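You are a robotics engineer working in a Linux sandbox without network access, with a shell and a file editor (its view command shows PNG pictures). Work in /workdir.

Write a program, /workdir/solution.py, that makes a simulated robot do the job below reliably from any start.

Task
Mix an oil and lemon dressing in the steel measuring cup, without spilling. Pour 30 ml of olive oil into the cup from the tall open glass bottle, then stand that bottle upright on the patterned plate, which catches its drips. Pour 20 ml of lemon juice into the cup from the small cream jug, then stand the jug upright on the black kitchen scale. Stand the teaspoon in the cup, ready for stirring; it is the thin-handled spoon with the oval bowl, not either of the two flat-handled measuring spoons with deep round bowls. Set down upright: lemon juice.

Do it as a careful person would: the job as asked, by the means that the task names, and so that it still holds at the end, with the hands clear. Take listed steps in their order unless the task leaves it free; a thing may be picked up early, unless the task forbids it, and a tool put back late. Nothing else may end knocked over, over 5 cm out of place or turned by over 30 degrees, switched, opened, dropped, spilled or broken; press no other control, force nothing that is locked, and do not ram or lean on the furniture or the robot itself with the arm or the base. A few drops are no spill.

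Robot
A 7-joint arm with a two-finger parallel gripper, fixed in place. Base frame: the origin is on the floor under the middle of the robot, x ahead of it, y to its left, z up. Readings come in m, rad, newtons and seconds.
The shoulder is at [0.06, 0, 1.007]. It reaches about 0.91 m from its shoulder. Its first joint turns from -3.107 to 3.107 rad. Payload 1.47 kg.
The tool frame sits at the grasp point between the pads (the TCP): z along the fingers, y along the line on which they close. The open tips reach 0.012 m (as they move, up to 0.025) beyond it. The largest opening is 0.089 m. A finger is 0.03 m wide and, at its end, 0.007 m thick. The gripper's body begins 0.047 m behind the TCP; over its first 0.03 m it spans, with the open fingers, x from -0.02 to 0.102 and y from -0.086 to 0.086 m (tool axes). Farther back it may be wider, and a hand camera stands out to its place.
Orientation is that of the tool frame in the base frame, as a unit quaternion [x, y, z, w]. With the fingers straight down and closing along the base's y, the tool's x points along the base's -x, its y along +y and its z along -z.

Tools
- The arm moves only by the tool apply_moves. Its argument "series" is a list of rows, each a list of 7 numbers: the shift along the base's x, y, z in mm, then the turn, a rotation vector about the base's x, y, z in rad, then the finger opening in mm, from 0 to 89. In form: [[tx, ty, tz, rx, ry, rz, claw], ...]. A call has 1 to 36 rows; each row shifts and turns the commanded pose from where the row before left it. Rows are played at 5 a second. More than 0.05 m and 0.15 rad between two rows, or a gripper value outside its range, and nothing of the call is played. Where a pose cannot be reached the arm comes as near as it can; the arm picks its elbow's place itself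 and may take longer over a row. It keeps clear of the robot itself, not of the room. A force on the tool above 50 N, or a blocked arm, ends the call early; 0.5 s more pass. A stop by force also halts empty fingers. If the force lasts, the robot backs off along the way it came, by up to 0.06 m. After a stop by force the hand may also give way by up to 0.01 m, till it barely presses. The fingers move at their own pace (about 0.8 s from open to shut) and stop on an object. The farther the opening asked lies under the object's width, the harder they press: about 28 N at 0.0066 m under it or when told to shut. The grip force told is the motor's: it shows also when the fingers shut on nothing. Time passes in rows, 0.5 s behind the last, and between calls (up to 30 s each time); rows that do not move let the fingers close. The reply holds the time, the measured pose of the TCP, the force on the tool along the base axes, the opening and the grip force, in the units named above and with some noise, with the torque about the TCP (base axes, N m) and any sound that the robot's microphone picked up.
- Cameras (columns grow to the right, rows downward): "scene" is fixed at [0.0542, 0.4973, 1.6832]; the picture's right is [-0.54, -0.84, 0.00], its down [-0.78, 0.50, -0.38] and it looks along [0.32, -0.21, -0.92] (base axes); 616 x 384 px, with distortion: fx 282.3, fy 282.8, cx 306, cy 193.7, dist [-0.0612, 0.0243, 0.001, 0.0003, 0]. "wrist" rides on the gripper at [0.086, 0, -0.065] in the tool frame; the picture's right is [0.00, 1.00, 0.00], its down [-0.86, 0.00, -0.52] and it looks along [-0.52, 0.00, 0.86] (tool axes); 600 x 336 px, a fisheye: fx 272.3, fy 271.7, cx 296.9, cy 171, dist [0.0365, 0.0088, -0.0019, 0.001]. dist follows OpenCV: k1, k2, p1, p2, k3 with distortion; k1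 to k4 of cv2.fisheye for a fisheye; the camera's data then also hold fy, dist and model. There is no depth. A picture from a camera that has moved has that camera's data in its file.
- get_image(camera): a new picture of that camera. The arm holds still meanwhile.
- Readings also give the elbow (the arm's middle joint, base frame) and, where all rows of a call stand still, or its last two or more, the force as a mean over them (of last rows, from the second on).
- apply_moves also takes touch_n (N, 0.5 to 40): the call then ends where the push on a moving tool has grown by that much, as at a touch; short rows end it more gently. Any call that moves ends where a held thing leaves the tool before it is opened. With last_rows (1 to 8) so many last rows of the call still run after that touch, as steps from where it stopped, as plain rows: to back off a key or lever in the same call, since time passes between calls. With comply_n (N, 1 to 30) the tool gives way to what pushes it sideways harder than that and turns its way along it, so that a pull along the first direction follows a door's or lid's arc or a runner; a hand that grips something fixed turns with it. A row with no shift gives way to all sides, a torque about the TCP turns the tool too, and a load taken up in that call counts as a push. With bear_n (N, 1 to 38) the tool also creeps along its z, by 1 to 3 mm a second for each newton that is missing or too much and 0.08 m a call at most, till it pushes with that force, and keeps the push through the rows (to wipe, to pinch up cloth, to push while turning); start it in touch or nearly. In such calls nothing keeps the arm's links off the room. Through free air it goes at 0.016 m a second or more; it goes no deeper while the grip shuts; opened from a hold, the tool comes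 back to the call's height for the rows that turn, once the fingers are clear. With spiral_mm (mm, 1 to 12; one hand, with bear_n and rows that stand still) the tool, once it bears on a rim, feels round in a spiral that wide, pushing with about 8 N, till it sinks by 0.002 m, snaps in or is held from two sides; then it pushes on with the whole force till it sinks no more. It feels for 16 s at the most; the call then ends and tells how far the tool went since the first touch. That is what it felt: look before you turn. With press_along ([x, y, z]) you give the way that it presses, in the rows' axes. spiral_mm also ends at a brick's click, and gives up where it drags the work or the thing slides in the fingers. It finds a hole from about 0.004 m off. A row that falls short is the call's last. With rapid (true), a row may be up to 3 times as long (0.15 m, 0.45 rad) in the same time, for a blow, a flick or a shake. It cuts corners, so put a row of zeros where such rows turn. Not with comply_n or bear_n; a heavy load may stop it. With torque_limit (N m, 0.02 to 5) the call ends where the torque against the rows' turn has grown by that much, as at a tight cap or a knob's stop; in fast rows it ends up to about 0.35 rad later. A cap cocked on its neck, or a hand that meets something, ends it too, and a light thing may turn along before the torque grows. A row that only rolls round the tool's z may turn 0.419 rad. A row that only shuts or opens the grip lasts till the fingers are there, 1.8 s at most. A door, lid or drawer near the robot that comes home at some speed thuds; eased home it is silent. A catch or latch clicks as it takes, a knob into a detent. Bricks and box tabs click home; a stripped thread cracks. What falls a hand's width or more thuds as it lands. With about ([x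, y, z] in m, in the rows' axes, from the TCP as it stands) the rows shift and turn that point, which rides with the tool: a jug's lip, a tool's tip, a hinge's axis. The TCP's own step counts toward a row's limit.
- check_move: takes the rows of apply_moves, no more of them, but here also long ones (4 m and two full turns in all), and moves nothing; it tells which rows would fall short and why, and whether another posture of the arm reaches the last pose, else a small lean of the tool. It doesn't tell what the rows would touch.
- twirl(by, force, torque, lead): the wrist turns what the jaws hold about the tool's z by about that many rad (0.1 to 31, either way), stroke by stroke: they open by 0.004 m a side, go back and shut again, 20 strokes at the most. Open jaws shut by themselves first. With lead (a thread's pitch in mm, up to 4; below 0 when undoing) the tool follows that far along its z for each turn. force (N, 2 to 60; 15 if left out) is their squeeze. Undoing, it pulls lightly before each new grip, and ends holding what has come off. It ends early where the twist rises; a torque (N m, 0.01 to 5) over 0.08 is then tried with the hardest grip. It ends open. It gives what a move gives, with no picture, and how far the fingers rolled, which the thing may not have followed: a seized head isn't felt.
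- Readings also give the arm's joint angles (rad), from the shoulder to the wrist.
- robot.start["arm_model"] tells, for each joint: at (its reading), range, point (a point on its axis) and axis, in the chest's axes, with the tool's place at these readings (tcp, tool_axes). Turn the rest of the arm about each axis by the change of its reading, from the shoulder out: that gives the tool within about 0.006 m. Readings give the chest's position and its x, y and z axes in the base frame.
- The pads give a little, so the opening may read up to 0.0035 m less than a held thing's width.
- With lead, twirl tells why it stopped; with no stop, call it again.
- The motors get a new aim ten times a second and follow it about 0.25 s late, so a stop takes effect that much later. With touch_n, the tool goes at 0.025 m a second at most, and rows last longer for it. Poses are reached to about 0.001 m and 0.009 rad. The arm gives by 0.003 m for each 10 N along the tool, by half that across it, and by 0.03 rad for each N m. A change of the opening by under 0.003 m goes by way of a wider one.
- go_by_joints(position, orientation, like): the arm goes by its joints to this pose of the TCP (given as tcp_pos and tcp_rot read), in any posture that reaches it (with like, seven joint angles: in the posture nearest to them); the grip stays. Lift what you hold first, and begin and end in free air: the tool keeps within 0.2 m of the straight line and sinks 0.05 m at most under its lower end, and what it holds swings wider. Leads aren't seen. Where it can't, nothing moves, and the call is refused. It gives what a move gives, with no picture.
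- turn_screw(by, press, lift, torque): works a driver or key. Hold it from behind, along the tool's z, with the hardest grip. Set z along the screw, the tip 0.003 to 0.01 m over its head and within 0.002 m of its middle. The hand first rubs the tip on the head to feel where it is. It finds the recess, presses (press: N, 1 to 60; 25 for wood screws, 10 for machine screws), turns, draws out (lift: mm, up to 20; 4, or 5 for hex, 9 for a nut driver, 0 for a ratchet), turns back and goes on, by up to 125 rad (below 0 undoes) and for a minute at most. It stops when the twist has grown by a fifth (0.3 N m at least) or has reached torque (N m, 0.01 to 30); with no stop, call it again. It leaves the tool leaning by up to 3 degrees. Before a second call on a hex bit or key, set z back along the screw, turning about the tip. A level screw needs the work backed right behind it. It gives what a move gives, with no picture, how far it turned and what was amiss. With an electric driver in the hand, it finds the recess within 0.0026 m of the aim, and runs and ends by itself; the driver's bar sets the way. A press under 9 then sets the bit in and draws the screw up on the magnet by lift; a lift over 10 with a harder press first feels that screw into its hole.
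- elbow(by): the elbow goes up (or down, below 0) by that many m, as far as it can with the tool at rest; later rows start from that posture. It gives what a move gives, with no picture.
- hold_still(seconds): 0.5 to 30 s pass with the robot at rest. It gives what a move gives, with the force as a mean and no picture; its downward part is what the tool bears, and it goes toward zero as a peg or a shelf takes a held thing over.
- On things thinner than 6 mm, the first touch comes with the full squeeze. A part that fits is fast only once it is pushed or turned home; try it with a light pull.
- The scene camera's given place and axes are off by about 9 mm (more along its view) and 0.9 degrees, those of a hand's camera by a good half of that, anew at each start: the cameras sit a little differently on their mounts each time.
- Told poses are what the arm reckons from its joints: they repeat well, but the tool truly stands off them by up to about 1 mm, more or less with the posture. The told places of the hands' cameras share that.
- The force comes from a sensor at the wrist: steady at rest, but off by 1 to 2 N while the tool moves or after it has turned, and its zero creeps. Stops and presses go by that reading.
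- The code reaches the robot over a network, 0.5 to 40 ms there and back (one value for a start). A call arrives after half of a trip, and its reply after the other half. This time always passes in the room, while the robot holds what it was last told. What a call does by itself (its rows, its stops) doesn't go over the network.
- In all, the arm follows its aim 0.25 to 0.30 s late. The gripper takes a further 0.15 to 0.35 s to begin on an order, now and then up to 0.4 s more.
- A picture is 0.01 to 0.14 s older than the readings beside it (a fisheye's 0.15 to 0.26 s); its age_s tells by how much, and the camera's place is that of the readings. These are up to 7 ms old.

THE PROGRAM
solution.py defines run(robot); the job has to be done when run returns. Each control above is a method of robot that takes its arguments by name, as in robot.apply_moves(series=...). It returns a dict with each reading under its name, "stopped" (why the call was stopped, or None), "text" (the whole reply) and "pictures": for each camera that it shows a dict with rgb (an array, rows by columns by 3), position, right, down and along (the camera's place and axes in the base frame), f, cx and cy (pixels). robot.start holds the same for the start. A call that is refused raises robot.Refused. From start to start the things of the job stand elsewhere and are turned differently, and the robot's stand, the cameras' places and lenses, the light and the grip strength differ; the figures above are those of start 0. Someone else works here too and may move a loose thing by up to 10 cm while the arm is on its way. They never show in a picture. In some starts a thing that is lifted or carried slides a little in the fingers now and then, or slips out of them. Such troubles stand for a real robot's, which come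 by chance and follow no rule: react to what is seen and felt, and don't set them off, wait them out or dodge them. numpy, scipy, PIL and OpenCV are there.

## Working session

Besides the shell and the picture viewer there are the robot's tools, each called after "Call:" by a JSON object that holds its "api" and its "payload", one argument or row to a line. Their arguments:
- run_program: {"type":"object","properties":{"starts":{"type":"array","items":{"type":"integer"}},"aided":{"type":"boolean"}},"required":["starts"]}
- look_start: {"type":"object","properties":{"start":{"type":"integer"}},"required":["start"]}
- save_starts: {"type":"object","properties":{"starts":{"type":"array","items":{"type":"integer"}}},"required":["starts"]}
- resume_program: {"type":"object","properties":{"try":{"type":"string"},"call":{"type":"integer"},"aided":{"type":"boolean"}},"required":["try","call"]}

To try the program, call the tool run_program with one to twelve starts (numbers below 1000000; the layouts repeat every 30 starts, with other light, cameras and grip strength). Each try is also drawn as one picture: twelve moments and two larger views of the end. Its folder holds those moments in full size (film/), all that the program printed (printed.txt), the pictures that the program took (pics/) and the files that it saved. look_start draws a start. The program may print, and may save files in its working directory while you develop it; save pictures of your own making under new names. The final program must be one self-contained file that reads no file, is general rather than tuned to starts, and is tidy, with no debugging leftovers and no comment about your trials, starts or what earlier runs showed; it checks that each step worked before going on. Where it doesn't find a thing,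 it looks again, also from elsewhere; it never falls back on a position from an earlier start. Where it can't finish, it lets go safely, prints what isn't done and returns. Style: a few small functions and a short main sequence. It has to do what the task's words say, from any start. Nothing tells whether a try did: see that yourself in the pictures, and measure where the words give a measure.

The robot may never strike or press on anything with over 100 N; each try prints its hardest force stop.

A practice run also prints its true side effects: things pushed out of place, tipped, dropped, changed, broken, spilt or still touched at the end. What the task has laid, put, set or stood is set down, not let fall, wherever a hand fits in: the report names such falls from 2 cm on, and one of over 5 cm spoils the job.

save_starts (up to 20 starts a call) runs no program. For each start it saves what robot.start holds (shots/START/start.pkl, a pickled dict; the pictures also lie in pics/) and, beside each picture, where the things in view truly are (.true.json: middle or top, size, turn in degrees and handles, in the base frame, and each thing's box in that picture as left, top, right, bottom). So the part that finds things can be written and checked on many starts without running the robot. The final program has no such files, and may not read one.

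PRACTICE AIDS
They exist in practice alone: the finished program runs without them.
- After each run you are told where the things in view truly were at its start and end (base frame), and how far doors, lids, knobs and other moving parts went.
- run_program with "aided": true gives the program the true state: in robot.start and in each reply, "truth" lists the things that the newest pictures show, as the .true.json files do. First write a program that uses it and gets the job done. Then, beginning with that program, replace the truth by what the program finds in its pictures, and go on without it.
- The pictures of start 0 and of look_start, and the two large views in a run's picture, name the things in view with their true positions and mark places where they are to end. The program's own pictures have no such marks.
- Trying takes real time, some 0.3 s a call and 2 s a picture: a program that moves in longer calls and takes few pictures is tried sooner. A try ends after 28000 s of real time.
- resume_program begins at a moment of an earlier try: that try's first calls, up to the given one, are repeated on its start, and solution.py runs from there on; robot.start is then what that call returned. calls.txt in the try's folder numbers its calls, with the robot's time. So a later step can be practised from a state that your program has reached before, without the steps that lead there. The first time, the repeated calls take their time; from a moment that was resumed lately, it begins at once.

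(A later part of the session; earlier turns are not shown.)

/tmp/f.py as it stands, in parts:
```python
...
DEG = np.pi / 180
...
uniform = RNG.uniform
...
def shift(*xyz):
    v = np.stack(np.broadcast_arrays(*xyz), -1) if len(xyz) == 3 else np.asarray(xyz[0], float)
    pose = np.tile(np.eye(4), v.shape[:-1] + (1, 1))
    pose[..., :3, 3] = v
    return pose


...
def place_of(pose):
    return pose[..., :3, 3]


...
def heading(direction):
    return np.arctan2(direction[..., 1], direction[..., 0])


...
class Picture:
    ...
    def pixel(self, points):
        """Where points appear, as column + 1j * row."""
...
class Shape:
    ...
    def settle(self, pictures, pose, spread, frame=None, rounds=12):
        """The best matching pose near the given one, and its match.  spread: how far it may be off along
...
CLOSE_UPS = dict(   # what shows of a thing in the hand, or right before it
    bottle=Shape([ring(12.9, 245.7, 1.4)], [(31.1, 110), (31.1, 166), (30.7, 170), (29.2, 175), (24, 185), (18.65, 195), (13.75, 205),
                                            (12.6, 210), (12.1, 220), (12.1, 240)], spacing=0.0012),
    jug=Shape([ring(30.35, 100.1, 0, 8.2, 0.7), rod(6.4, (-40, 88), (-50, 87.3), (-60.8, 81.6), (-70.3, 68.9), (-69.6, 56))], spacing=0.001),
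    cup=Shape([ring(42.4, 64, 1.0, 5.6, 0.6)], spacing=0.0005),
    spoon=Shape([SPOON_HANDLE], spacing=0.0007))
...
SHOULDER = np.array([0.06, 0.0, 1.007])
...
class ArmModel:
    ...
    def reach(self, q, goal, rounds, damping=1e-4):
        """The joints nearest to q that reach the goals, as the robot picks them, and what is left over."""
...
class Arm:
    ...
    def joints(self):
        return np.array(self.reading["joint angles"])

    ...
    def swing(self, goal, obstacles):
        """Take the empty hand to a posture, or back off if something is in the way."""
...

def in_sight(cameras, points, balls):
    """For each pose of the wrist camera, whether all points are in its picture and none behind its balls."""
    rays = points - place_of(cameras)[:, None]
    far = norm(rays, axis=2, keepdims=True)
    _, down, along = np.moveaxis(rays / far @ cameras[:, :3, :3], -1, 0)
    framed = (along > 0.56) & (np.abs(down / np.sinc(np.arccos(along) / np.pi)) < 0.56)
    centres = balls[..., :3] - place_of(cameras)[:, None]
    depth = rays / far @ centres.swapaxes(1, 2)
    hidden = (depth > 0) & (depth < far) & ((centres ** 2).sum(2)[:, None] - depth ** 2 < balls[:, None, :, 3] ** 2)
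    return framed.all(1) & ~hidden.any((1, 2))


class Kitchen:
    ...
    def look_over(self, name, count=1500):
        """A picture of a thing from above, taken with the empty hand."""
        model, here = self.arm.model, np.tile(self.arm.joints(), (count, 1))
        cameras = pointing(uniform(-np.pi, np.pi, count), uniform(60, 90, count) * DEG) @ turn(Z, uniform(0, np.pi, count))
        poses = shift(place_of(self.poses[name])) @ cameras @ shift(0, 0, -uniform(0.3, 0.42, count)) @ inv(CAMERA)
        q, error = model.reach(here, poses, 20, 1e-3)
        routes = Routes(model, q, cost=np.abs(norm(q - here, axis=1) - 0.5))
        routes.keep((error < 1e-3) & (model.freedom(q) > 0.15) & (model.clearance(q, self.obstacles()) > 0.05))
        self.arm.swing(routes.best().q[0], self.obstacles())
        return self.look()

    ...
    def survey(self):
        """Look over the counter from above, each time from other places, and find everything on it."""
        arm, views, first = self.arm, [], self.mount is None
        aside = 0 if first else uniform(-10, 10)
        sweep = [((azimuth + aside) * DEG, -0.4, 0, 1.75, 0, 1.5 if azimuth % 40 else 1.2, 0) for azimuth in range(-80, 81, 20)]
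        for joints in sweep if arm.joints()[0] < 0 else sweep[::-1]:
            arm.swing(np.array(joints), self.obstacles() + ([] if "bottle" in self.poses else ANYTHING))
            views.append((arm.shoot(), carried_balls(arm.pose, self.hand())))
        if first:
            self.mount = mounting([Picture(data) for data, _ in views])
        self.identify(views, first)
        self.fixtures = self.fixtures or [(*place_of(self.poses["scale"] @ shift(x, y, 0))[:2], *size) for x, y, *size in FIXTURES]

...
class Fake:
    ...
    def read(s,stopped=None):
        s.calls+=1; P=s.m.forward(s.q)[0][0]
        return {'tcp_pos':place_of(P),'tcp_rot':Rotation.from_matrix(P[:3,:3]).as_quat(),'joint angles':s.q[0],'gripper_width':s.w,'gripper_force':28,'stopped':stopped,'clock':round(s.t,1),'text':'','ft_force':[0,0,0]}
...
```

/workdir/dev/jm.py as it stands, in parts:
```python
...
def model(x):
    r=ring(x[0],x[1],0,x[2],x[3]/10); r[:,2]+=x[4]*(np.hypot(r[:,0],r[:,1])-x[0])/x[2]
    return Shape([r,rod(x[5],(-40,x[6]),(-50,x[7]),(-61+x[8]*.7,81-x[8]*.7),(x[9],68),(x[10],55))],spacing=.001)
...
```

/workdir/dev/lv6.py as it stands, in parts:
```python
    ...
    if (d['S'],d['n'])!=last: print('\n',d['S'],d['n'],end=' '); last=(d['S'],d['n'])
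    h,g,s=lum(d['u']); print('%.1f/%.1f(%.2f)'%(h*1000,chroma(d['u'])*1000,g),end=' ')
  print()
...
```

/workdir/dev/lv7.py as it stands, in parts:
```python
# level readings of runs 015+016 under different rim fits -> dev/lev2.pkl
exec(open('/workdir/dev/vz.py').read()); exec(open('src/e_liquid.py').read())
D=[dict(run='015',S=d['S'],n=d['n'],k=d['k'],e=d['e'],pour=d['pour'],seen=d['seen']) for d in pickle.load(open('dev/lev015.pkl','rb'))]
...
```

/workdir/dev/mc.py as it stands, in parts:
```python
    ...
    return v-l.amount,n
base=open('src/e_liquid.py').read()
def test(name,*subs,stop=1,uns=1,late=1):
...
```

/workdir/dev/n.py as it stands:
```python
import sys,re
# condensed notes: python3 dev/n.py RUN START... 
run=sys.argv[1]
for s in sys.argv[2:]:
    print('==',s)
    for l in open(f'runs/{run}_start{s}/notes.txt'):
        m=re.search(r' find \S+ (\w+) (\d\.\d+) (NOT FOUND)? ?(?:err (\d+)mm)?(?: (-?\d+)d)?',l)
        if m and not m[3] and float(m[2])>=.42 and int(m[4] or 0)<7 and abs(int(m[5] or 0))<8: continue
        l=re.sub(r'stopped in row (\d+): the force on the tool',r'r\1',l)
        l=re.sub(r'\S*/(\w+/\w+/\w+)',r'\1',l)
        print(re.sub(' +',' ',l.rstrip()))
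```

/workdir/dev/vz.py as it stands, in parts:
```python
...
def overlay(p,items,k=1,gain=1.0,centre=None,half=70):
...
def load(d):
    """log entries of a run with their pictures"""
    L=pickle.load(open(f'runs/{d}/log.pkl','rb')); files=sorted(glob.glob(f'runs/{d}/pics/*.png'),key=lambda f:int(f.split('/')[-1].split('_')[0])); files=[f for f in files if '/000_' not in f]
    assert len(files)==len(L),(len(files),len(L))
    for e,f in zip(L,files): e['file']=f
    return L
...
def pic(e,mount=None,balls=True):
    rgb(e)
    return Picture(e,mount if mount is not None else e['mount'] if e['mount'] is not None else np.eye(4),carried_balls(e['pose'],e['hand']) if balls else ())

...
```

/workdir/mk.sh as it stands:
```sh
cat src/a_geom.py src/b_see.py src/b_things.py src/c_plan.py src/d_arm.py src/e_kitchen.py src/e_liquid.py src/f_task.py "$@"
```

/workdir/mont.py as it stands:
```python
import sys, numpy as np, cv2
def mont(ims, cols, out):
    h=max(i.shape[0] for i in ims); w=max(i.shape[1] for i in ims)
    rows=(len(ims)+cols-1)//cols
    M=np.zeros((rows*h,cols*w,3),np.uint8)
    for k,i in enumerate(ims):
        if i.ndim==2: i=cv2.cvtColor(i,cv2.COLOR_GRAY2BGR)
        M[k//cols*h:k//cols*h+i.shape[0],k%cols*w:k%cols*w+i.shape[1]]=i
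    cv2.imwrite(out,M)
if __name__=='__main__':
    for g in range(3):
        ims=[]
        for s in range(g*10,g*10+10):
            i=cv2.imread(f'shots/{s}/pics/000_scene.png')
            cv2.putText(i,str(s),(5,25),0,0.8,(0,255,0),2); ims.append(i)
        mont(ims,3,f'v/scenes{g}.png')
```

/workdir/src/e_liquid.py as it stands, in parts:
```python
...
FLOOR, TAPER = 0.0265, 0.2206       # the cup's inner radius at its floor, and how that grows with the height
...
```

```bash
cd /workdir; python3 - <<'E'
def sub(f,a,b):
    s=open('src/'+f).read(); assert s.count(a)==1,(f,a,s.count(a)); open('src/'+f,'w').write(s.replace(a,b))
K='e_kitchen.py'
sub(K,'''def in_sight(''','''def overhead(azimuth, wrist=1.5):
    """A posture with the hand high over the counter, looking down."""
    return np.array([azimuth, -0.4, 0, 1.75, 0, wrist, 0])


def in_sight(''')
sub(K,'''        model, here = self.arm.model, np.tile(self.arm.joints(), (count, 1))
''','''        model, here, place = self.arm.model, self.arm.joints(), place_of(self.poses[name])
''')
sub(K,'poses = shift(place_of(self.poses[name])) @ cameras','poses = shift(place) @ cameras')
sub(K,'''        q, error = model.reach(here, poses, 20, 1e-3)
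''','''        seeds = here + uniform(-0.3, 1.3, (count, 1)).clip(0, 1) * (overhead(heading(place - SHOULDER)) - here)
        q, error = model.reach(seeds, poses, 20, 1e-3)
''')
sub(K,'sweep = [((azimuth + aside) * DEG, -0.4, 0, 1.75, 0, 1.5 if azimuth % 40 else 1.2, 0) for','sweep = [overhead((azimuth + aside) * DEG, 1.5 if azimuth % 40 else 1.2) for')
sub(K,'arm.swing(np.array(joints), ','arm.swing(joints, ')
E
sh mk.sh dev/fake.py > /tmp/f.py; OMP_NUM_THREADS=1 SLIDE=.15 python3 /tmp/f.py 17 | tail -3; sh mk.sh dev/log.py > solution.py; python3 -m pyflakes solution.py 2>&1 | head
```

```text
    release jug pivot 14 lean 0
END 17 robot 278 s, 140 calls, 58 pics, cpu 54 28.7 20.8 3 4 252/52 203/57
{'pick_up/take': 13.9, 'take/line_up': 7.9, 'pour/find_again': 5.7, 'attempt/pour': 5.1, 'pour/dose': 0.5, 'set_down/find_again': 4.1, 'set_down/put': 2.9, 'turn_jug/turn_jug': 3.5, 'turn_jug/take': 1.8, 'stand_spoon/find_again': 3.3, 'attempt/stand_spoon': 2.7}
python3.13: No module named pyflakes
```

Call:
{"api": "run_program", "payload": {
  "starts": [3,7,8,9,18,19,20,21,23,24,25,26],
  "aided": true
}}

```text
start 3: the program ran to its end; ended at 470 s after 229 calls; force stops 0; side effects: none; picture: runs/019_start3/film.png
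truly, at the start (base frame, m): olive oil bottle middle [0.304, 0.106, 1.034], turned -38.0 degrees; steel measuring cup middle [0.194, 0.309, 0.932], turned 33.0 degrees; salad plate middle [0.265, 0.654, 0.911], turned -45.0 degrees; lemon juice jug middle [0.015, 0.591, 0.95], turned -92.0 degrees; kitchen scale pan top [0.582, 0.66, 0.918], turned -45.0 degrees; teaspoon middle [0.525, 0.26, 0.907], turned -19.0 degrees; big measuring spoon middle [0.394, 0.405, 0.909], turned -45.0 degrees
truly, at the end (base frame, m): olive oil bottle middle [0.262, 0.655, 1.039], turned 14.0 degrees; steel measuring cup middle [0.194, 0.309, 0.932], turned 33.0 degrees; salad plate middle [0.265, 0.654, 0.911], turned -45.0 degrees; lemon juice jug middle [0.555, 0.652, 0.968], turned -173.0 degrees; kitchen scale pan top [0.582, 0.66, 0.918], turned -45.0 degrees; teaspoon middle [0.233, 0.31, 0.953], turned 159.0 degrees; big measuring spoon middle [0.394, 0.405, 0.909], turned -45.0 degrees; small measuring spoon middle [0.436, 0.448, 0.906], turned -45.0 degrees
truly, parts that move: kitchen scale tare button slides from 0 (shut) to 2 (open) mm: -0 at the start, -0 to -0 on the way, -0 at the end; top drawer slides from 0 (shut) to 475 (open) mm: 0 at the start, 0 to 0 on the way, 0 at the end; second drawer slides from 0 (shut) to 475 (open) mm: 0 at the start, 0 to 0 on the way, 0 at the end
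Poured about 29 ml of oil and 22 ml of lemon juice.

start 7: the program ran to its end; ended at 412 s after 198 calls; force stops 0; side effects: none; picture: runs/019_start7/film.png
truly, at the start (base frame, m): olive oil bottle middle [0.037, -0.602, 1.034], turned -39.0 degrees; steel measuring cup middle [0.114, -0.371, 0.932], turned -41.0 degrees; salad plate middle [0.576, -0.343, 0.911], turned -135.0 degrees; lemon juice jug middle [0.418, -0.137, 0.95], turned -150.0 degrees; kitchen scale pan top [0.582, -0.66, 0.918], turned -135.0 degrees; teaspoon middle [0.204, -0.647, 0.907], turned -169.0 degrees; big measuring spoon middle [0.327, -0.472, 0.909], turned -135.0 degrees
truly, at the end (base frame, m): olive oil bottle middle [0.582, -0.343, 1.039], turned 21.0 degrees; steel measuring cup middle [0.114, -0.371, 0.932], turned -41.0 degrees; salad plate middle [0.576, -0.343, 0.911], turned -135.0 degrees; lemon juice jug middle [0.561, -0.672, 0.968], turned -141.0 degrees; teaspoon middle [0.149, -0.371, 0.953], turned -156.0 degrees; big measuring spoon middle [0.327, -0.472, 0.909], turned -135.0 degrees; small measuring spoon middle [0.37, -0.514, 0.906], turned -135.0 degrees; kitchen scale tare button middle [0.47, -0.625, 0.919], slid to -0.0 (shut 0.0, open 0.002); salt dish middle [0.311, -0.792, 0.923], turned -135.0 degrees; grey bowl middle [0.106, -0.849, 0.946], turned -135.0 degrees
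truly, parts that move: kitchen scale tare button slides from 0 (shut) to 2 (open) mm: -0 at the start, -0 to -0 on the way, -0 at the end; top drawer slides from 0 (shut) to 475 (open) mm: 0 at the start, 0 to 0 on the way, 0 at the end; second drawer slides from 0 (shut) to 475 (open) mm: 0 at the start, 0 to 0 on the way, 0 at the end
Poured about 29 ml of oil and 23 ml of lemon juice.

start 8: the program ran to its end; ended at 376 s after 171 calls; force stops 0; side effects: none; picture: runs/019_start8/film.png
truly, at the start (base frame, m): olive oil bottle middle [0.612, 0.077, 1.034], turned 114.0 degrees; steel measuring cup middle [0.286, 0.211, 0.932], turned -145.0 degrees; salad plate middle [0.286, 0.681, 0.911], turned -44.0 degrees; lemon juice jug middle [0.017, 0.473, 0.95], turned -158.0 degrees; kitchen scale pan top [0.591, 0.651, 0.918], turned -45.0 degrees; teaspoon middle [0.562, 0.202, 0.907], turned 41.0 degrees; big measuring spoon middle [0.403, 0.396, 0.909], turned -45.0 degrees; small measuring spoon middle [0.445, 0.438, 0.906], turned -45.0 degrees
truly, at the end (base frame, m): olive oil bottle middle [0.284, 0.677, 1.039], turned -156.0 degrees; steel measuring cup middle [0.286, 0.211, 0.932], turned -145.0 degrees; salad plate middle [0.286, 0.681, 0.911], turned -44.0 degrees; lemon juice jug middle [0.563, 0.648, 0.968], turned 163.0 degrees; kitchen scale pan top [0.591, 0.651, 0.918], turned -45.0 degrees; teaspoon middle [0.262, 0.175, 0.955], turned 88.0 degrees; big measuring spoon middle [0.403, 0.396, 0.909], turned -45.0 degrees; small measuring spoon middle [0.445, 0.438, 0.906], turned -45.0 degrees
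truly, parts that move: kitchen scale tare button slides from 0 (shut) to 2 (open) mm: -0 at the start, -0 to -0 on the way, -0 at the end; top drawer slides from 0 (shut) to 475 (open) mm: 0 at the start, 0 to 0 on the way, 0 at the end
Poured about 29 ml of oil and 23 ml of lemon juice.

start 9: the program ran to its end; ended at 440 s after 207 calls; force stops 0; side effects: none; picture: runs/019_start9/film.png
truly, at the start (base frame, m): olive oil bottle middle [0.525, -0.014, 1.034], turned -168.0 degrees; steel measuring cup middle [0.361, 0.13, 0.932], turned -101.0 degrees; salad plate middle [0.234, 0.62, 0.911], turned -52.0 degrees; lemon juice jug middle [0.07, 0.425, 0.95], turned -6.0 degrees; kitchen scale pan top [0.578, 0.663, 0.918], turned -45.0 degrees; teaspoon middle [0.519, 0.228, 0.907], turned 127.0 degrees
truly, at the end (base frame, m): olive oil bottle middle [0.235, 0.618, 1.039], turned -79.0 degrees; steel measuring cup middle [0.361, 0.13, 0.932], turned -101.0 degrees; salad plate middle [0.234, 0.62, 0.911], turned -52.0 degrees; lemon juice jug middle [0.549, 0.665, 0.968], turned 148.0 degrees; kitchen scale pan top [0.578, 0.663, 0.918], turned -45.0 degrees; teaspoon middle [0.374, 0.087, 0.957], turned 117.0 degrees; big measuring spoon middle [0.391, 0.408, 0.909], turned -45.0 degrees
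truly, parts that move: kitchen scale tare button slides from 0 (shut) to 2 (open) mm: -0 at the start, -0 to -0 on the way, -0 at the end; top drawer slides from 0 (shut) to 475 (open) mm: 0 at the start, 0 to 0 on the way, 0 at the end; second drawer slides from 0 (shut) to 475 (open) mm: 0 at the start, 0 to 0 on the way, 0 at the end
Poured about 30 ml of oil and 20 ml of lemon juice.

start 18: the program ran to its end; ended at 461 s after 212 calls; force stops 0; side effects: none; picture: runs/019_start18/film.png
truly, at the start (base frame, m): olive oil bottle middle [0.435, -0.147, 1.034], turned 26.0 degrees; steel measuring cup middle [0.36, 0.11, 0.932], turned -85.0 degrees; salad plate middle [0.632, 0.261, 0.911], turned -99.0 degrees; lemon juice jug middle [0.325, 0.392, 0.95], turned 108.0 degrees; kitchen scale pan top [0.937, 0.05, 0.918], turned -90.0 degrees; teaspoon middle [0.572, -0.125, 0.907], turned 167.0 degrees
truly, at the end (base frame, m): olive oil bottle middle [0.636, 0.256, 1.039], turned 28.0 degrees; steel measuring cup middle [0.36, 0.11, 0.932], turned -85.0 degrees; salad plate middle [0.632, 0.261, 0.911], turned -99.0 degrees; lemon juice jug middle [0.919, 0.063, 0.968], turned 87.0 degrees; kitchen scale pan top [0.937, 0.05, 0.918], turned -90.0 degrees; teaspoon middle [0.386, 0.079, 0.955], turned 128.0 degrees; big measuring spoon middle [0.624, 0.002, 0.909], turned -90.0 degrees
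truly, parts that move: kitchen scale tare button slides from 0 (shut) to 2 (open) mm: -0 at the start, -0 to -0 on the way, -0 at the end; top drawer slides from 0 (shut) to 475 (open) mm: 0 at the start, 0 to 0 on the way, 0 at the end; second drawer slides from 0 (shut) to 475 (open) mm: 0 at the start, 0 to 0 on the way, 0 at the end
Trouble: the spoon is not to be seen where it was.
Poured about 29 ml of oil and 19 ml of lemon juice.

start 19: the program ran to its end; ended at 437 s after 203 calls; force stops 0; side effects: none; picture: runs/019_start19/film.png
truly, at the start (base frame, m): olive oil bottle middle [0.458, -0.298, 1.034], turned -63.0 degrees; steel measuring cup middle [0.352, 0.122, 0.932], turned -34.0 degrees; salad plate middle [0.728, 0.258, 0.911], turned -170.0 degrees; lemon juice jug middle [0.484, 0.194, 0.95], turned 96.0 degrees; kitchen scale pan top [0.945, 0.0, 0.918], turned -90.0 degrees; teaspoon middle [0.513, -0.063, 0.907], turned -59.0 degrees
truly, at the end (base frame, m): olive oil bottle middle [0.726, 0.253, 1.039], turned -35.0 degrees; steel measuring cup middle [0.352, 0.122, 0.932], turned -34.0 degrees; salad plate middle [0.728, 0.258, 0.911], turned -170.0 degrees; lemon juice jug middle [0.931, -0.027, 0.968], turned -96.0 degrees; kitchen scale pan top [0.945, 0.0, 0.918], turned -90.0 degrees; teaspoon middle [0.357, 0.138, 0.953], turned -70.0 degrees
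truly, parts that move: kitchen scale tare button slides from 0 (shut) to 2 (open) mm: -0 at the start, -0 to -0 on the way, -0 at the end; top drawer slides from 0 (shut) to 475 (open) mm: 0 at the start, 0 to 0 on the way, 0 at the end
Poured about 30 ml of oil and 22 ml of lemon juice.

start 20: the program ran to its end; ended at 415 s after 194 calls; force stops 0; side effects: none; picture: runs/019_start20/film.png
truly, at the start (base frame, m): olive oil bottle middle [0.527, 0.073, 1.034], turned 67.0 degrees; steel measuring cup middle [0.304, 0.198, 0.932], turned 119.0 degrees; salad plate middle [0.245, 0.845, 0.911], turned 141.0 degrees; lemon juice jug middle [0.183, 0.461, 0.95], turned -26.0 degrees; kitchen scale pan top [0.543, 0.698, 0.918], turned -45.0 degrees; teaspoon middle [0.473, 0.352, 0.907], turned 87.0 degrees
truly, at the end (base frame, m): olive oil bottle middle [0.246, 0.842, 1.039], turned 84.0 degrees; steel measuring cup middle [0.304, 0.198, 0.932], turned 119.0 degrees; salad plate middle [0.245, 0.845, 0.911], turned 141.0 degrees; lemon juice jug middle [0.538, 0.669, 0.968], turned -49.0 degrees; kitchen scale pan top [0.543, 0.698, 0.918], turned -45.0 degrees; teaspoon middle [0.312, 0.188, 0.954], turned 141.0 degrees; big measuring spoon middle [0.356, 0.443, 0.909], turned -45.0 degrees; small measuring spoon middle [0.398, 0.486, 0.906], turned -45.0 degrees
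truly, parts that move: kitchen scale tare button slides from 0 (shut) to 2 (open) mm: -0 at the start, -0 to -0 on the way, -0 at the end
Poured about 29 ml of oil and 20 ml of lemon juice.

start 21: the program ran to its end; ended at 419 s after 192 calls; force stops 0; side effects: none; picture: runs/019_start21/film.png
truly, at the start (base frame, m): olive oil bottle middle [0.402, -0.214, 1.034], turned 112.0 degrees; steel measuring cup middle [0.397, -0.071, 0.932], turned -119.0 degrees; salad plate middle [0.654, 0.17, 0.911], turned -90.0 degrees; lemon juice jug middle [0.447, 0.249, 0.95], turned -37.0 degrees; kitchen scale pan top [0.882, -0.05, 0.918], turned -90.0 degrees; teaspoon middle [0.671, -0.313, 0.907], turned -34.0 degrees
truly, at the end (base frame, m): olive oil bottle middle [0.654, 0.171, 1.039], turned 131.0 degrees; steel measuring cup middle [0.397, -0.071, 0.932], turned -119.0 degrees; salad plate middle [0.654, 0.17, 0.911], turned -90.0 degrees; lemon juice jug middle [0.871, -0.065, 0.968], turned -96.0 degrees; kitchen scale pan top [0.882, -0.05, 0.918], turned -90.0 degrees; teaspoon middle [0.371, -0.066, 0.953], turned -42.0 degrees; big measuring spoon middle [0.569, -0.098, 0.909], turned -90.0 degrees; small measuring spoon middle [0.629, -0.097, 0.906], turned -90.0 degrees
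truly, parts that move: kitchen scale tare button slides from 0 (shut) to 2 (open) mm: -0 at the start, -0 to -0 on the way, -0 at the end; top drawer slides from 0 (shut) to 475 (open) mm: 0 at the start, 0 to 0 on the way, 0 at the end
Poured about 29 ml of oil and 21 ml of lemon juice.

start 23: the program ran to its end; ended at 419 s after 190 calls; force stops 0; side effects: none; picture: runs/019_start23/film.png
truly, at the start (base frame, m): olive oil bottle middle [0.535, -0.054, 1.034], turned 87.0 degrees; steel measuring cup middle [0.472, 0.113, 0.932], turned 72.0 degrees; salad plate middle [0.26, 0.571, 0.911], turned -45.0 degrees; lemon juice jug middle [0.081, 0.434, 0.95], turned 19.0 degrees; kitchen scale pan top [0.577, 0.577, 0.918], turned -45.0 degrees; teaspoon middle [0.609, 0.25, 0.907], turned 49.0 degrees
truly, at the end (base frame, m): olive oil bottle middle [0.257, 0.57, 1.039], turned 136.0 degrees; steel measuring cup middle [0.472, 0.113, 0.932], turned 72.0 degrees; salad plate middle [0.26, 0.571, 0.911], turned -45.0 degrees; lemon juice jug middle [0.58, 0.557, 0.968], turned -55.0 degrees; kitchen scale pan top [0.577, 0.577, 0.918], turned -45.0 degrees; teaspoon middle [0.466, 0.1, 0.954], turned 88.0 degrees; grey bowl middle [0.766, 0.101, 0.946], turned -45.0 degrees; radish sprout middle [0.738, 0.129, 0.914], turned -107.0 degrees; lettuce leaf middle [0.752, 0.073, 0.918], turned -37.0 degrees; big measuring spoon middle [0.389, 0.322, 0.909], turned -45.0 degrees; pak choi leaf middle [0.774, 0.139, 0.911], turned -174.0 degrees; pak choi leaf middle [0.782, 0.07, 0.911], turned 32.0 degrees; cress sprig middle [0.806, 0.106, 0.917], turned 102.0 degrees; small measuring spoon middle [0.431, 0.365, 0.906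], turned -45.0 degrees
truly, parts that move: kitchen scale tare button slides from 0 (shut) to 2 (open) mm: -0 at the start, -0 to -0 on the way, -0 at the end; top drawer slides from 0 (shut) to 475 (open) mm: 0 at the start, 0 to 0 on the way, 0 at the end
Poured about 30 ml of oil and 20 ml of lemon juice.

start 24: the program ran to its end; ended at 397 s after 185 calls; force stops 0; side effects: none; picture: runs/019_start24/film.png
truly, at the start (base frame, m): olive oil bottle middle [0.548, 0.117, 1.034], turned 176.0 degrees; steel measuring cup middle [0.25, 0.185, 0.932], turned -48.0 degrees; salad plate middle [0.306, 0.605, 0.911], turned -148.0 degrees; lemon juice jug middle [0.11, 0.434, 0.95], turned -154.0 degrees; kitchen scale pan top [0.702, 0.54, 0.918], turned -45.0 degrees; teaspoon middle [0.658, 0.158, 0.907], turned -45.0 degrees
truly, at the end (base frame, m): olive oil bottle middle [0.303, 0.602, 1.039], turned -142.0 degrees; steel measuring cup middle [0.25, 0.185, 0.932], turned -48.0 degrees; salad plate middle [0.306, 0.605, 0.911], turned -148.0 degrees; lemon juice jug middle [0.681, 0.542, 0.968], turned 147.0 degrees; kitchen scale pan top [0.702, 0.54, 0.918], turned -45.0 degrees; teaspoon middle [0.242, 0.197, 0.955], turned -31.0 degrees; big measuring spoon middle [0.514, 0.285, 0.909], turned -45.0 degrees; small measuring spoon middle [0.557, 0.327, 0.906], turned -45.0 degrees
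truly, parts that move: kitchen scale tare button slides from 0 (shut) to 2 (open) mm: -0 at the start, -0 to -0 on the way, -0 at the end
Poured about 29 ml of oil and 20 ml of lemon juice.

start 25: the program ran to its end; ended at 464 s after 225 calls; force stops 0; side effects: none; picture: runs/019_start25/film.png
truly, at the start (base frame, m): olive oil bottle middle [0.017, -0.356, 1.034], turned -98.0 degrees; steel measuring cup middle [0.145, -0.284, 0.932], turned -55.0 degrees; salad plate middle [0.577, -0.221, 0.911], turned 144.0 degrees; lemon juice jug middle [0.467, -0.012, 0.95], turned -97.0 degrees; kitchen scale pan top [0.527, -0.527, 0.918], turned -135.0 degrees; teaspoon middle [0.159, -0.562, 0.907], turned -51.0 degrees; big measuring spoon middle [0.272, -0.339, 0.909], turned -135.0 degrees; small measuring spoon middle [0.315, -0.381, 0.906], turned -135.0 degrees
truly, at the end (base frame, m): olive oil bottle middle [0.577, -0.219, 1.039], turned -56.0 degrees; steel measuring cup middle [0.145, -0.284, 0.932], turned -55.0 degrees; salad plate middle [0.577, -0.221, 0.911], turned 144.0 degrees; lemon juice jug middle [0.513, -0.505, 0.968], turned 98.0 degrees; kitchen scale pan top [0.527, -0.527, 0.918], turned -135.0 degrees; teaspoon middle [0.128, -0.299, 0.953], turned 8.0 degrees; big measuring spoon middle [0.272, -0.339, 0.909], turned -135.0 degrees; small measuring spoon middle [0.315, -0.381, 0.906], turned -135.0 degrees; grey bowl middle [0.051, -0.716, 0.946], turned -135.0 degrees; kitchen scale tare button middle [0.414, -0.492, 0.919], slid to -0.0 (shut 0.0, open 0.002); salt dish middle [0.347, -0.686, 0.923], turned -135.0 degrees
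truly, parts that move: kitchen scale tare button slides from 0 (shut) to 2 (open) mm: -0 at the start, -0 to -0 on the way, -0 at the end; top drawer slides from 0 (shut) to 475 (open) mm: 0 at the start, 0 to 0 on the way, 0 at the end; second drawer slides from 0 (shut) to 475 (open) mm: 0 at the start, 0 to 0 on the way, 0 at the end
Poured about 29 ml of oil and 20 ml of lemon juice.

start 26: the program ran to its end; ended at 760 s after 353 calls; force stops 0; side effects: none; picture: runs/019_start26/film.png
truly, at the start (base frame, m): olive oil bottle middle [0.355, -0.453, 1.034], turned 67.0 degrees; steel measuring cup middle [0.375, -0.191, 0.932], turned -2.0 degrees; salad plate middle [0.565, 0.22, 0.911], turned -90.0 degrees; lemon juice jug middle [0.341, 0.35, 0.95], turned -20.0 degrees; kitchen scale pan top [0.793, 0.0, 0.918], turned -90.0 degrees; teaspoon middle [0.648, -0.274, 0.907], turned 149.0 degrees; big measuring spoon middle [0.48, -0.048, 0.909], turned -90.0 degrees; small measuring spoon middle [0.54, -0.047, 0.906], turned -90.0 degrees
truly, at the end (base frame, m): olive oil bottle middle [0.565, 0.224, 1.039], turned 132.0 degrees; steel measuring cup middle [0.375, -0.191, 0.932], turned -2.0 degrees; salad plate middle [0.565, 0.22, 0.911], turned -90.0 degrees; lemon juice jug middle [0.774, 0.009, 0.968], turned 160.0 degrees; kitchen scale pan top [0.793, 0.0, 0.918], turned -90.0 degrees; teaspoon middle [0.407, -0.146, 0.908], turned 145.0 degrees; big measuring spoon middle [0.48, -0.048, 0.909], turned -90.0 degrees; small measuring spoon middle [0.54, -0.047, 0.906], turned -90.0 degrees
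truly, parts that move: kitchen scale tare button slides from 0 (shut) to 2 (open) mm: -0 at the start, -0 to -0 on the way, -0 at the end; top drawer slides from 0 (shut) to 475 (open) mm: 0 at the start, 0 to 0 on the way, 0 at the end; second drawer slides from 0 (shut) to 475 (open) mm: 0 at the start, 0 to 0 on the way, 0 at the end; ceiling light switch turns from -7 (shut) to 7 (open) degrees: 7 at the start, 7 to 7 on the way, 7 at the end
Trouble: the arm stopped: stopped in row 6: the held thing left the tool; the commanded pose is now the measured one.
Trouble: the spoon is not where it seemed to be.
Trouble: the spoon is not where it seemed to be.
Trouble: the arm has no clear way.
Trouble: the arm has no clear way.
Trouble: the arm has no clear way.
Poured about 29 ml of oil and 25 ml of lemon juice.
Not done: stand the teaspoon in the cup.
```

```bash
cd /workdir; python3 dev/n.py 019 26; python3 dev/n.py 019 3 7 8 18 19 | grep -v "stop \|release\|bottle\|pour 8[3-9]"; python3 dev/disp.py 019 3 7 8 9 18 19 20 21 23 24 25 26
```

```text
== 26
 14 86 find pour/find_again cup 0.40 err 1mm 4d
 15 98 hold bottle 0.72 firm dz 4 [ 0.9 0. -0. ] w 62.7
 15 101 level bottle h 3.30 tint -0.04 -> 0.0+-0.0 onset 83.85+-0.35 tau 3.6
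 17 116 pour 84.61 1.92s h 7.00 tint 0.05 -> 10.9+-1.0 onset 83.72+-0.17 tau 3.6
 19 132 pour 85.43 1.92s h 14.30 tint 0.06 -> 29.1+-1.2 onset 83.63+-0.20 tau 3.4
 21 154 stop put/let_down/glide r22 [ 0.2 0.2 -4.9]
 22 154 hold bottle 0.66 firm dz 3 [ 0.3 -0. -0. ] w 62.0
 22 154 release bottle lean 0.7 height 0.4
 26 185 TROUBLE take/line_up/plan
 30 224 stop turn_jug/let_down/glide r9 [ 0. -0.2 -2.4]
 31 224 release jug lean 0.2 height -0.3
 37 272 hold jug 0.66 firm dz 6 [ 0.8 -5.2 -2.4] w 70.8
 38 282 hold jug 0.73 firm dz 8 [ 5.4 -6.7 -2.2] w 70.0
 38 286 level jug h 13.80 tint 0.03 -> 0.0+-0.0 onset 68.20+-1.22 tau 0.5
 40 300 pour 70.50 0.18s h 12.20 tint 0.21 -> 1.1+-1.1 onset 69.99+-0.50 tau 0.5
 42 314 pour 74.82 0.18s h 17.20 tint 0.21 -> 13.3+-1.4 onset 69.68+-0.59 tau 0.5
 44 324 hold jug 0.71 firm dz 8 [ 8.1 -6.7 -2.1] w 70.0
 44 327 pour 76.04 0.12s h 17.90 tint 0.23 -> 16.5+-1.5 onset 70.44+-0.60 tau 0.5
 46 342 pour 75.60 0.07s h 18.40 tint 0.22 -> 17.1+-1.4 onset 70.65+-0.87 tau 0.5
 47 344 hold jug 0.57 firm dz 9 [14.1 -8.4 -4.3] w 69.3
 48 356 pour 75.97 0.06s h 18.10 tint 0.22 -> 16.9+-1.3 onset 71.55+-1.08 tau 0.5
 50 371 pour 77.19 0.07s h 18.10 tint 0.21 -> 16.8+-1.3 onset 72.59+-1.08 tau 0.5
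 52 385 pour 78.22 0.07s h 17.40 tint 0.27 -> 16.6+-1.4 onset 73.80+-1.16 tau 0.5
 54 396 hold jug 0.67 firm dz 8 [18. -8.5 -5.6] w 69.3
 54 399 pour 79.25 0.07s h 21.80 tint 0.15 -> 24.7+-3.2 onset 71.14+-1.26 tau 0.5
 55 406 hold jug 0.55 firm dz 8 [21. -9.4 -6.6] w 68.9
 56 419 stop put/let_down/glide r23 [ 0.3 -0.5 0. ]
 57 419 release jug lean 6.6 height 0.1
 62 454 stop pick_up/take/glide r10 [-0.3 -0.2 0.6]
 64 470 stop stand_spoon/go/glide stopped in row 6: the held thing left th [-1.6 -2.8 0.9]
 64 470 TROUBLE stand_spoon/go the arm stopped: stopped in row 6: the held thing left the tool; the commanded pose is now the measured one
 73 491 find survey/identify spoon 0.28 NOT FOUND err 275mm 5d
 74 524 find tand_spoon/pick_up/confirm spoon 0.24 NOT FOUND err 275mm 5d
 75 528 find tand_spoon/pick_up/confirm spoon 0.25 NOT FOUND err 275mm 5d
 75 528 TROUBLE stand_spoon/pick_up/confirm the spoon is not where it seemed to be
 84 546 find survey/identify spoon 0.36 err 682mm -146d
 85 578 find tand_spoon/pick_up/confirm spoon 0.35 NOT FOUND err 682mm -146d
 86 581 find tand_spoon/pick_up/confirm spoon 0.38 NOT FOUND err 682mm -146d
 86 581 TROUBLE stand_spoon/pick_up/confirm the spoon is not where it seemed to be
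 95 602 find survey/identify spoon 0.41 err 91mm 135d
 96 636 TROUBLE pick_up/take/plan
105 658 find survey/identify spoon 0.38 err 4mm -2d
106 693 TROUBLE pick_up/take/plan
115 715 find survey/identify spoon 0.37 err 141mm 133d
116 756 TROUBLE pick_up/take/plan
== 3
 28 219 find set_down/confirm plate 0.41 err 1mm
 34 258 hold jug 0.51 firm dz 5 [ 1.9 -2.2 -2.8] w 72.7
 35 274 level jug h 13.50 tint 0.03 -> 0.0+-0.0 onset 68.17+-1.28 tau 0.5
 37 288 pour 70.73 0.19s h 12.20 tint 0.16 -> 1.4+-1.2 onset 70.11+-0.54 tau 0.5
 38 290 hold jug 0.59 firm dz 7 [ 3.3 -5. -3.5] w 71.3
 39 302 pour 74.00 0.24s h 15.70 tint 0.13 -> 9.9+-1.4 onset 70.06+-0.66 tau 0.5
 41 316 pour 76.58 0.21s h 18.00 tint 0.16 -> 16.9+-1.5 onset 70.46+-0.63 tau 0.5
 43 330 pour 76.63 0.01s h 18.20 tint 0.15 -> 17.7+-1.4 onset 71.07+-0.63 tau 0.5
 45 341 hold jug 0.55 firm dz 11 [ 6.3 -7.1 -2.8] w 70.4
 45 345 pour 76.95 0.05s h 18.20 tint 0.16 -> 17.7+-1.4 onset 71.67+-0.68 tau 0.5
 46 346 hold jug 0.60 firm dz 9 [ 3.2 -6.5 -1.3] w 70.4
 47 359 pour 77.16 0.05s h 18.40 tint 0.15 -> 17.9+-1.4 onset 72.41+-1.14 tau 0.5
 49 373 pour 77.75 0.05s h 20.40 tint 0.14 -> 22.2+-2.0 onset 70.60+-0.87 tau 0.5
 51 388 hold jug 0.65 firm dz 13 [ 5.6 -8.2 -0.8] w 69.7
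 61 467 spoon in cup 0.83
== 7
 28 208 find set_down/confirm plate 0.33 err 4mm
 29 210 find pour/pick_up/confirm jug 0.39 err 1mm 2d
 33 237 hold jug 0.54 firm dz 8 [-7.7 -5.4 0.6] w 69.9
 35 254 hold jug 0.61 firm dz 9 [-9.8 -5.3 -0.1] w 69.9
 35 257 level jug h 14.80 tint 0.06 -> 0.0+-0.0 onset 68.23+-1.21 tau 0.5
 37 271 pour 70.44 0.22s h 14.10 tint 0.20 -> 2.0+-1.3 onset 69.59+-0.57 tau 0.5
 39 285 pour 74.66 0.20s h 18.20 tint 0.20 -> 12.9+-1.4 onset 69.50+-0.62 tau 0.5
 41 299 pour 75.91 0.15s h 18.50 tint 0.25 -> 15.4+-1.8 onset 70.80+-0.92 tau 0.5
 43 314 pour 76.91 0.10s h 21.90 tint 0.18 -> 22.9+-1.8 onset 69.22+-0.70 tau 0.5
 44 322 hold jug 0.60 firm dz 8 [-17.8 -7.5 7.3] w 69.3
 46 337 hold jug 0.62 firm dz 8 [-20.2 -8.7 9.1] w 68.7
 55 409 spoon in cup 0.52
== 8
 33 239 level jug h 14.50 tint 0.04 -> 0.0+-0.0 onset 68.16+-1.22 tau 0.5
 35 253 pour 71.12 0.20s h 15.60 tint 0.17 -> 6.0+-1.4 onset 68.51+-0.66 tau 0.5
 37 267 pour 75.09 0.10s h 18.00 tint 0.22 -> 13.2+-1.6 onset 69.19+-0.73 tau 0.6
 39 282 pour 76.02 0.07s h 21.90 tint 0.14 -> 22.8+-2.1 onset 67.88+-0.89 tau 0.5
 51 373 spoon in cup 0.60
== 18
 8 20 find survey/identify scale 0.61 err 7mm
 8 20 find survey/identify jug 0.49 err 2mm 160d
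 31 223 TROUBLE pour/find_again/plan
 33 248 level jug h 14.70 tint 0.06 -> 0.0+-0.0 onset 68.25+-1.31 tau 0.5
 35 262 pour 71.32 0.20s h 16.80 tint 0.18 -> 8.3+-1.4 onset 67.87+-0.70 tau 0.5
 37 276 pour 74.72 0.18s h 19.90 tint 0.19 -> 17.4+-1.6 onset 68.12+-0.69 tau 0.5
 39 290 pour 74.10 0.00s h 20.50 tint 0.18 -> 18.9+-1.5 onset 68.10+-0.65 tau 0.5
 46 345 TRUTH moved spoon [ 30. -45. -3.]
 47 345 find take/line_up/locate spoon 0.39 NOT FOUND err 53mm -1d
 47 345 TROUBLE take/line_up/locate the spoon is not to be seen where it was
 56 370 find survey/identify scale 0.63 err 9mm
 56 370 find survey/identify jug 0.39 err 6mm 1d
 56 370 find survey/identify salt 0.55 err 8mm
 63 458 spoon in cup 0.78
== 19
 38 268 find pour/find_again cup 0.37 err 2mm -2d
 39 283 level jug h 13.70 tint 0.07 -> 0.0+-0.0 onset 68.19+-1.32 tau 0.5
 40 285 hold jug 0.64 firm dz 4 [-1.8 -2. 1.8] w 71.6
 41 298 pour 71.00 0.13s h 13.20 tint 0.19 -> 2.4+-1.4 onset 69.87+-0.67 tau 0.5
 43 312 pour 74.96 0.24s h 17.50 tint 0.21 -> 13.8+-1.5 onset 69.69+-0.68 tau 0.5
 45 327 pour 76.14 0.08s h 18.00 tint 0.22 -> 16.3+-1.6 onset 70.60+-0.69 tau 0.5
 47 342 pour 76.68 0.08s h 20.50 tint 0.21 -> 21.7+-1.7 onset 69.43+-0.69 tau 0.5
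 49 359 hold jug 0.75 firm dz 5 [-1. -3.2 0.2] w 70.9
 59 434 spoon in cup 0.88
```

View /workdir/v/s.png

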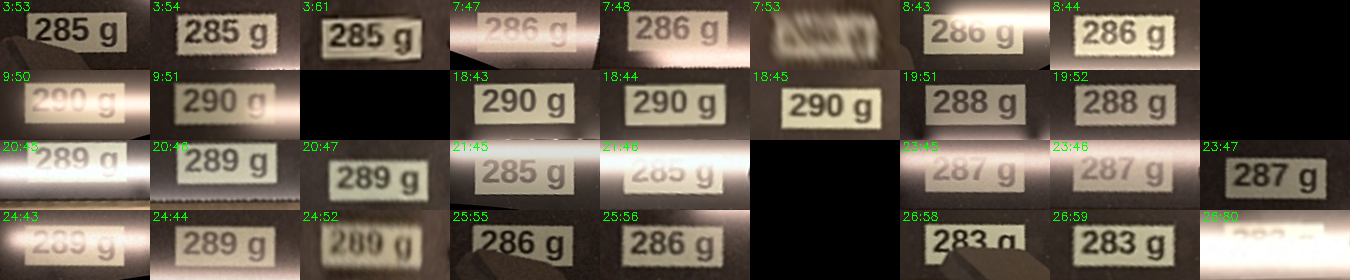

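View /workdir/runs/019_start26/film.png

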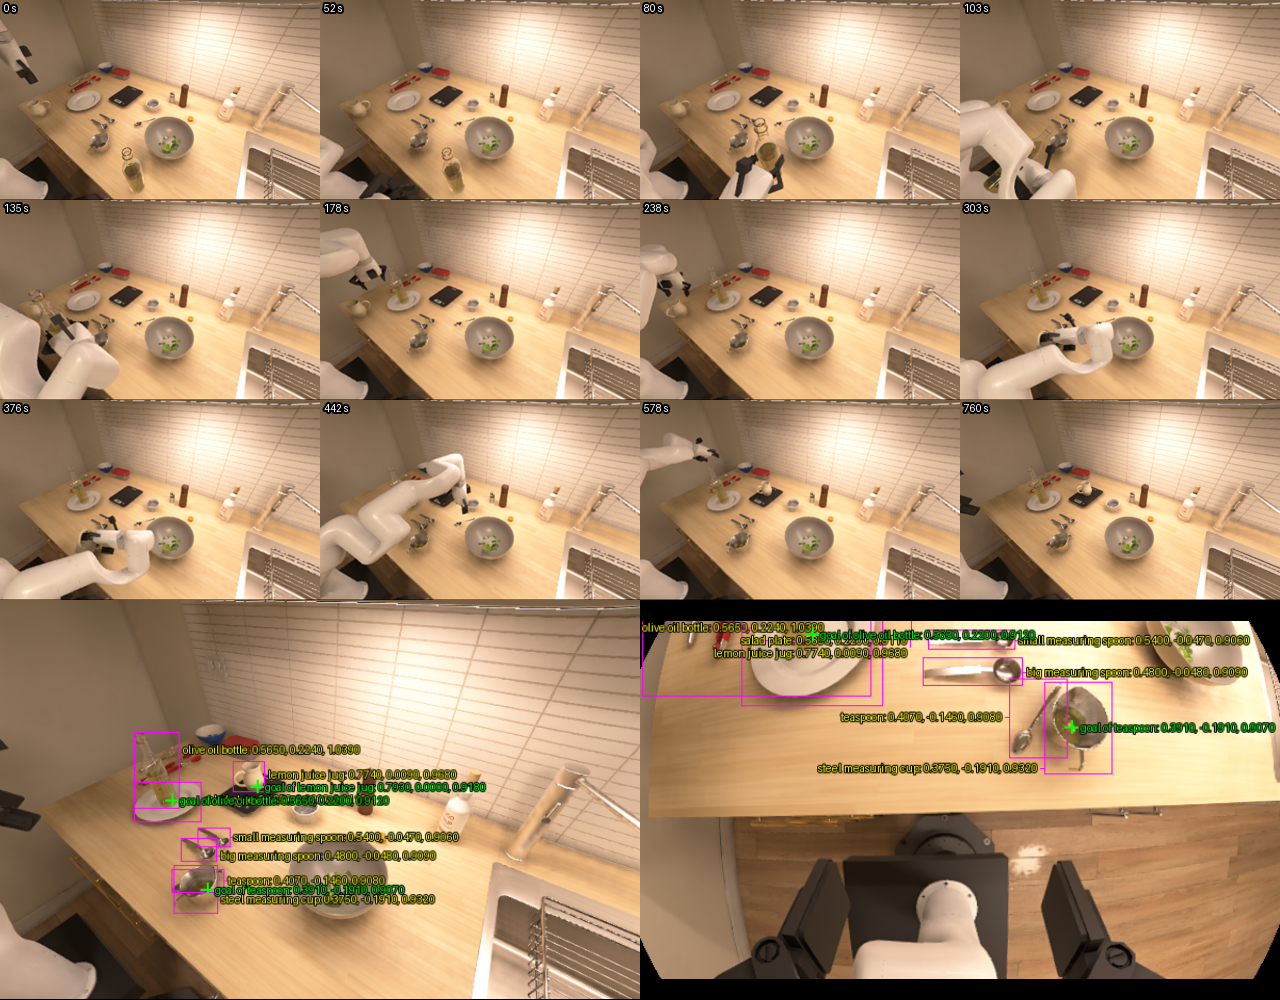

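```bash
cd /workdir; cat > dev/lv9.py <<'E'
# level pictures: python3 dev/lv9.py RUN_S:i,j,.. ; crop + unwrapped wall
exec(open('/workdir/dev/vz.py').read()); exec(open('src/e_liquid.py').read())
rows=[]
for a in sys.argv[1:]:
    d,ii=a.split(':'); L=load(d.replace('_','_start')); ims=[]
    for i in map(int,ii.split(',')):
        e=L[i]; p=pic(e); cup=e['cup']
        im=overlay(p,[],3.5,1.0,place_of(cup)+.02*Z,40)
        cv2.putText(im,'%s %d h%.1f'%(d,i,1000*e['level'][0]),(5,14),0,0.5,(0,255,255),1); ims.append(im)
    rows.append(np.hstack(ims))
cv2.imwrite('v/s.png',np.vstack(rows))
E
python3 dev/lv9.py 019_26:42,46,50,52,54 019_3:39,41,45,47,49 019_7:35,37,39,41,43
```

```text
(no output)
```

View /workdir/v/s.png

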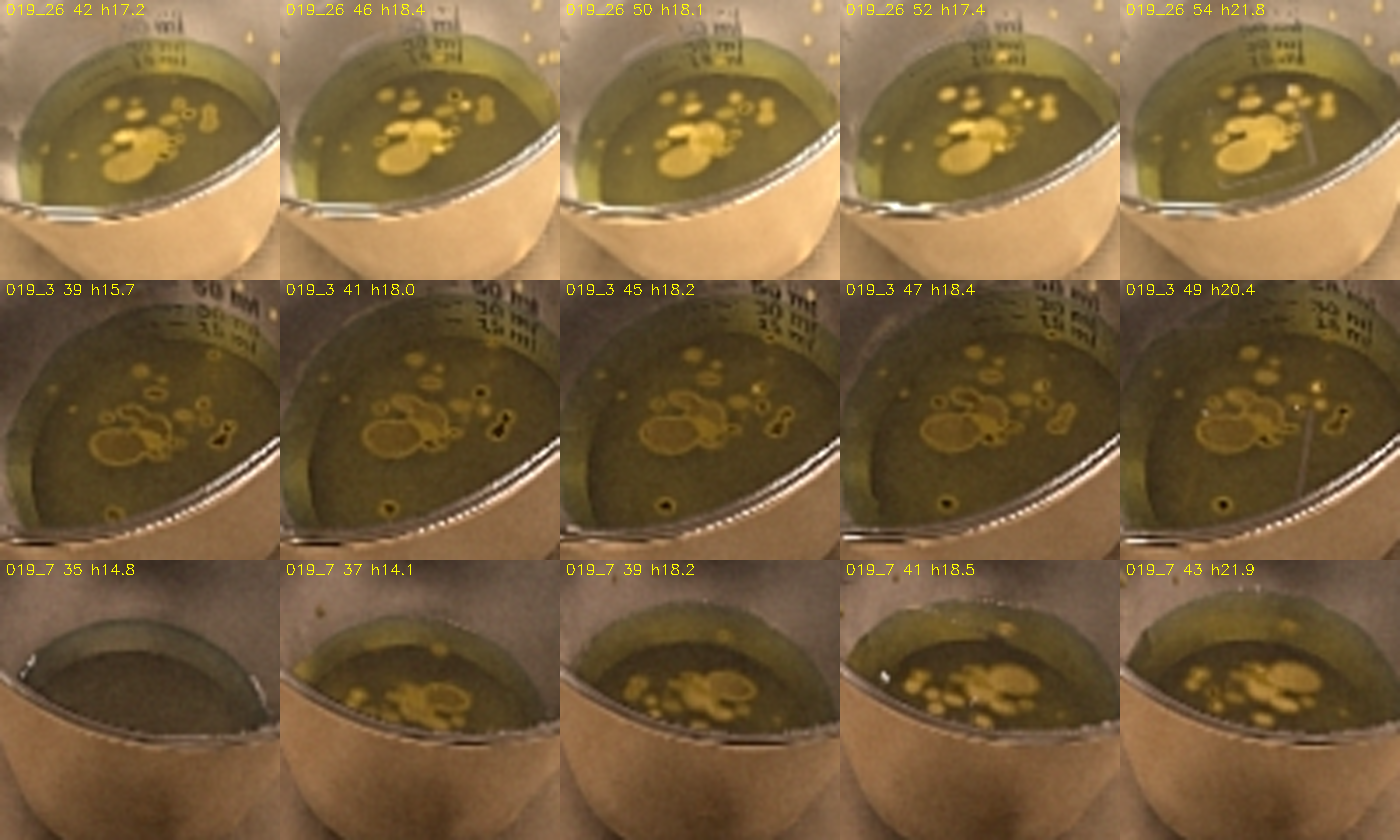

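```bash
cd /workdir; cat > dev/lv10.py <<'E'
# unwrapped far wall of all juice readings: python3 dev/lv10.py RUN_S ...
exec(open('/workdir/dev/vz.py').read()); exec(open('src/e_liquid.py').read())
cols=[]
for d in sys.argv[1:]:
    L=load(d.replace('_','_start')); ims=[]
    for i,e in enumerate(L):
        if 'level' not in e or e['held']!='jug': continue
        p=pic(e); cup=place_of(max((CLOSE_UPS['cup'].settle([p],e['cup'],[.001,.001,.002,0,0,.01],rounds=14) for _ in range(2)),key=lambda f:f[1])[0])
        angle,height=np.meshgrid(heading(cup-p.position)+np.linspace(1.3,-1.3,340),np.linspace(.028,0.002,104)); r=FLOOR+TAPER*(height-.0015)
        px=p.pixel(cup+np.dstack([r*np.cos(angle),r*np.sin(angle),height])); im=cv2.remap(e['rgb'][...,::-1].copy(),px.real.astype('f4'),px.imag.astype('f4'),cv2.INTER_CUBIC)
        im=np.clip(im*(115/im.mean()),0,255).astype('u1'); y=int((.028-e['level'][0])*4000); im[y,:12]=im[y,-12:]=(255,0,0); im[-1]=0
        cv2.putText(im,'%s %s h%.1f'%(d,'%.1f/%.1f'%e['pour'] if e['pour'] else '',1000*e['level'][0]),(15,98),0,0.4,(255,255,255),1); ims.append(im)
    cols.append(ims)
n=max(map(len,cols)); cv2.imwrite('v/s.png',np.hstack([np.vstack(c+[c[0]*0]*(n-len(c))) for c in cols]))
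E
python3 dev/lv10.py 019_26 019_3 019_7 016_16
```

```text
(no output)
```

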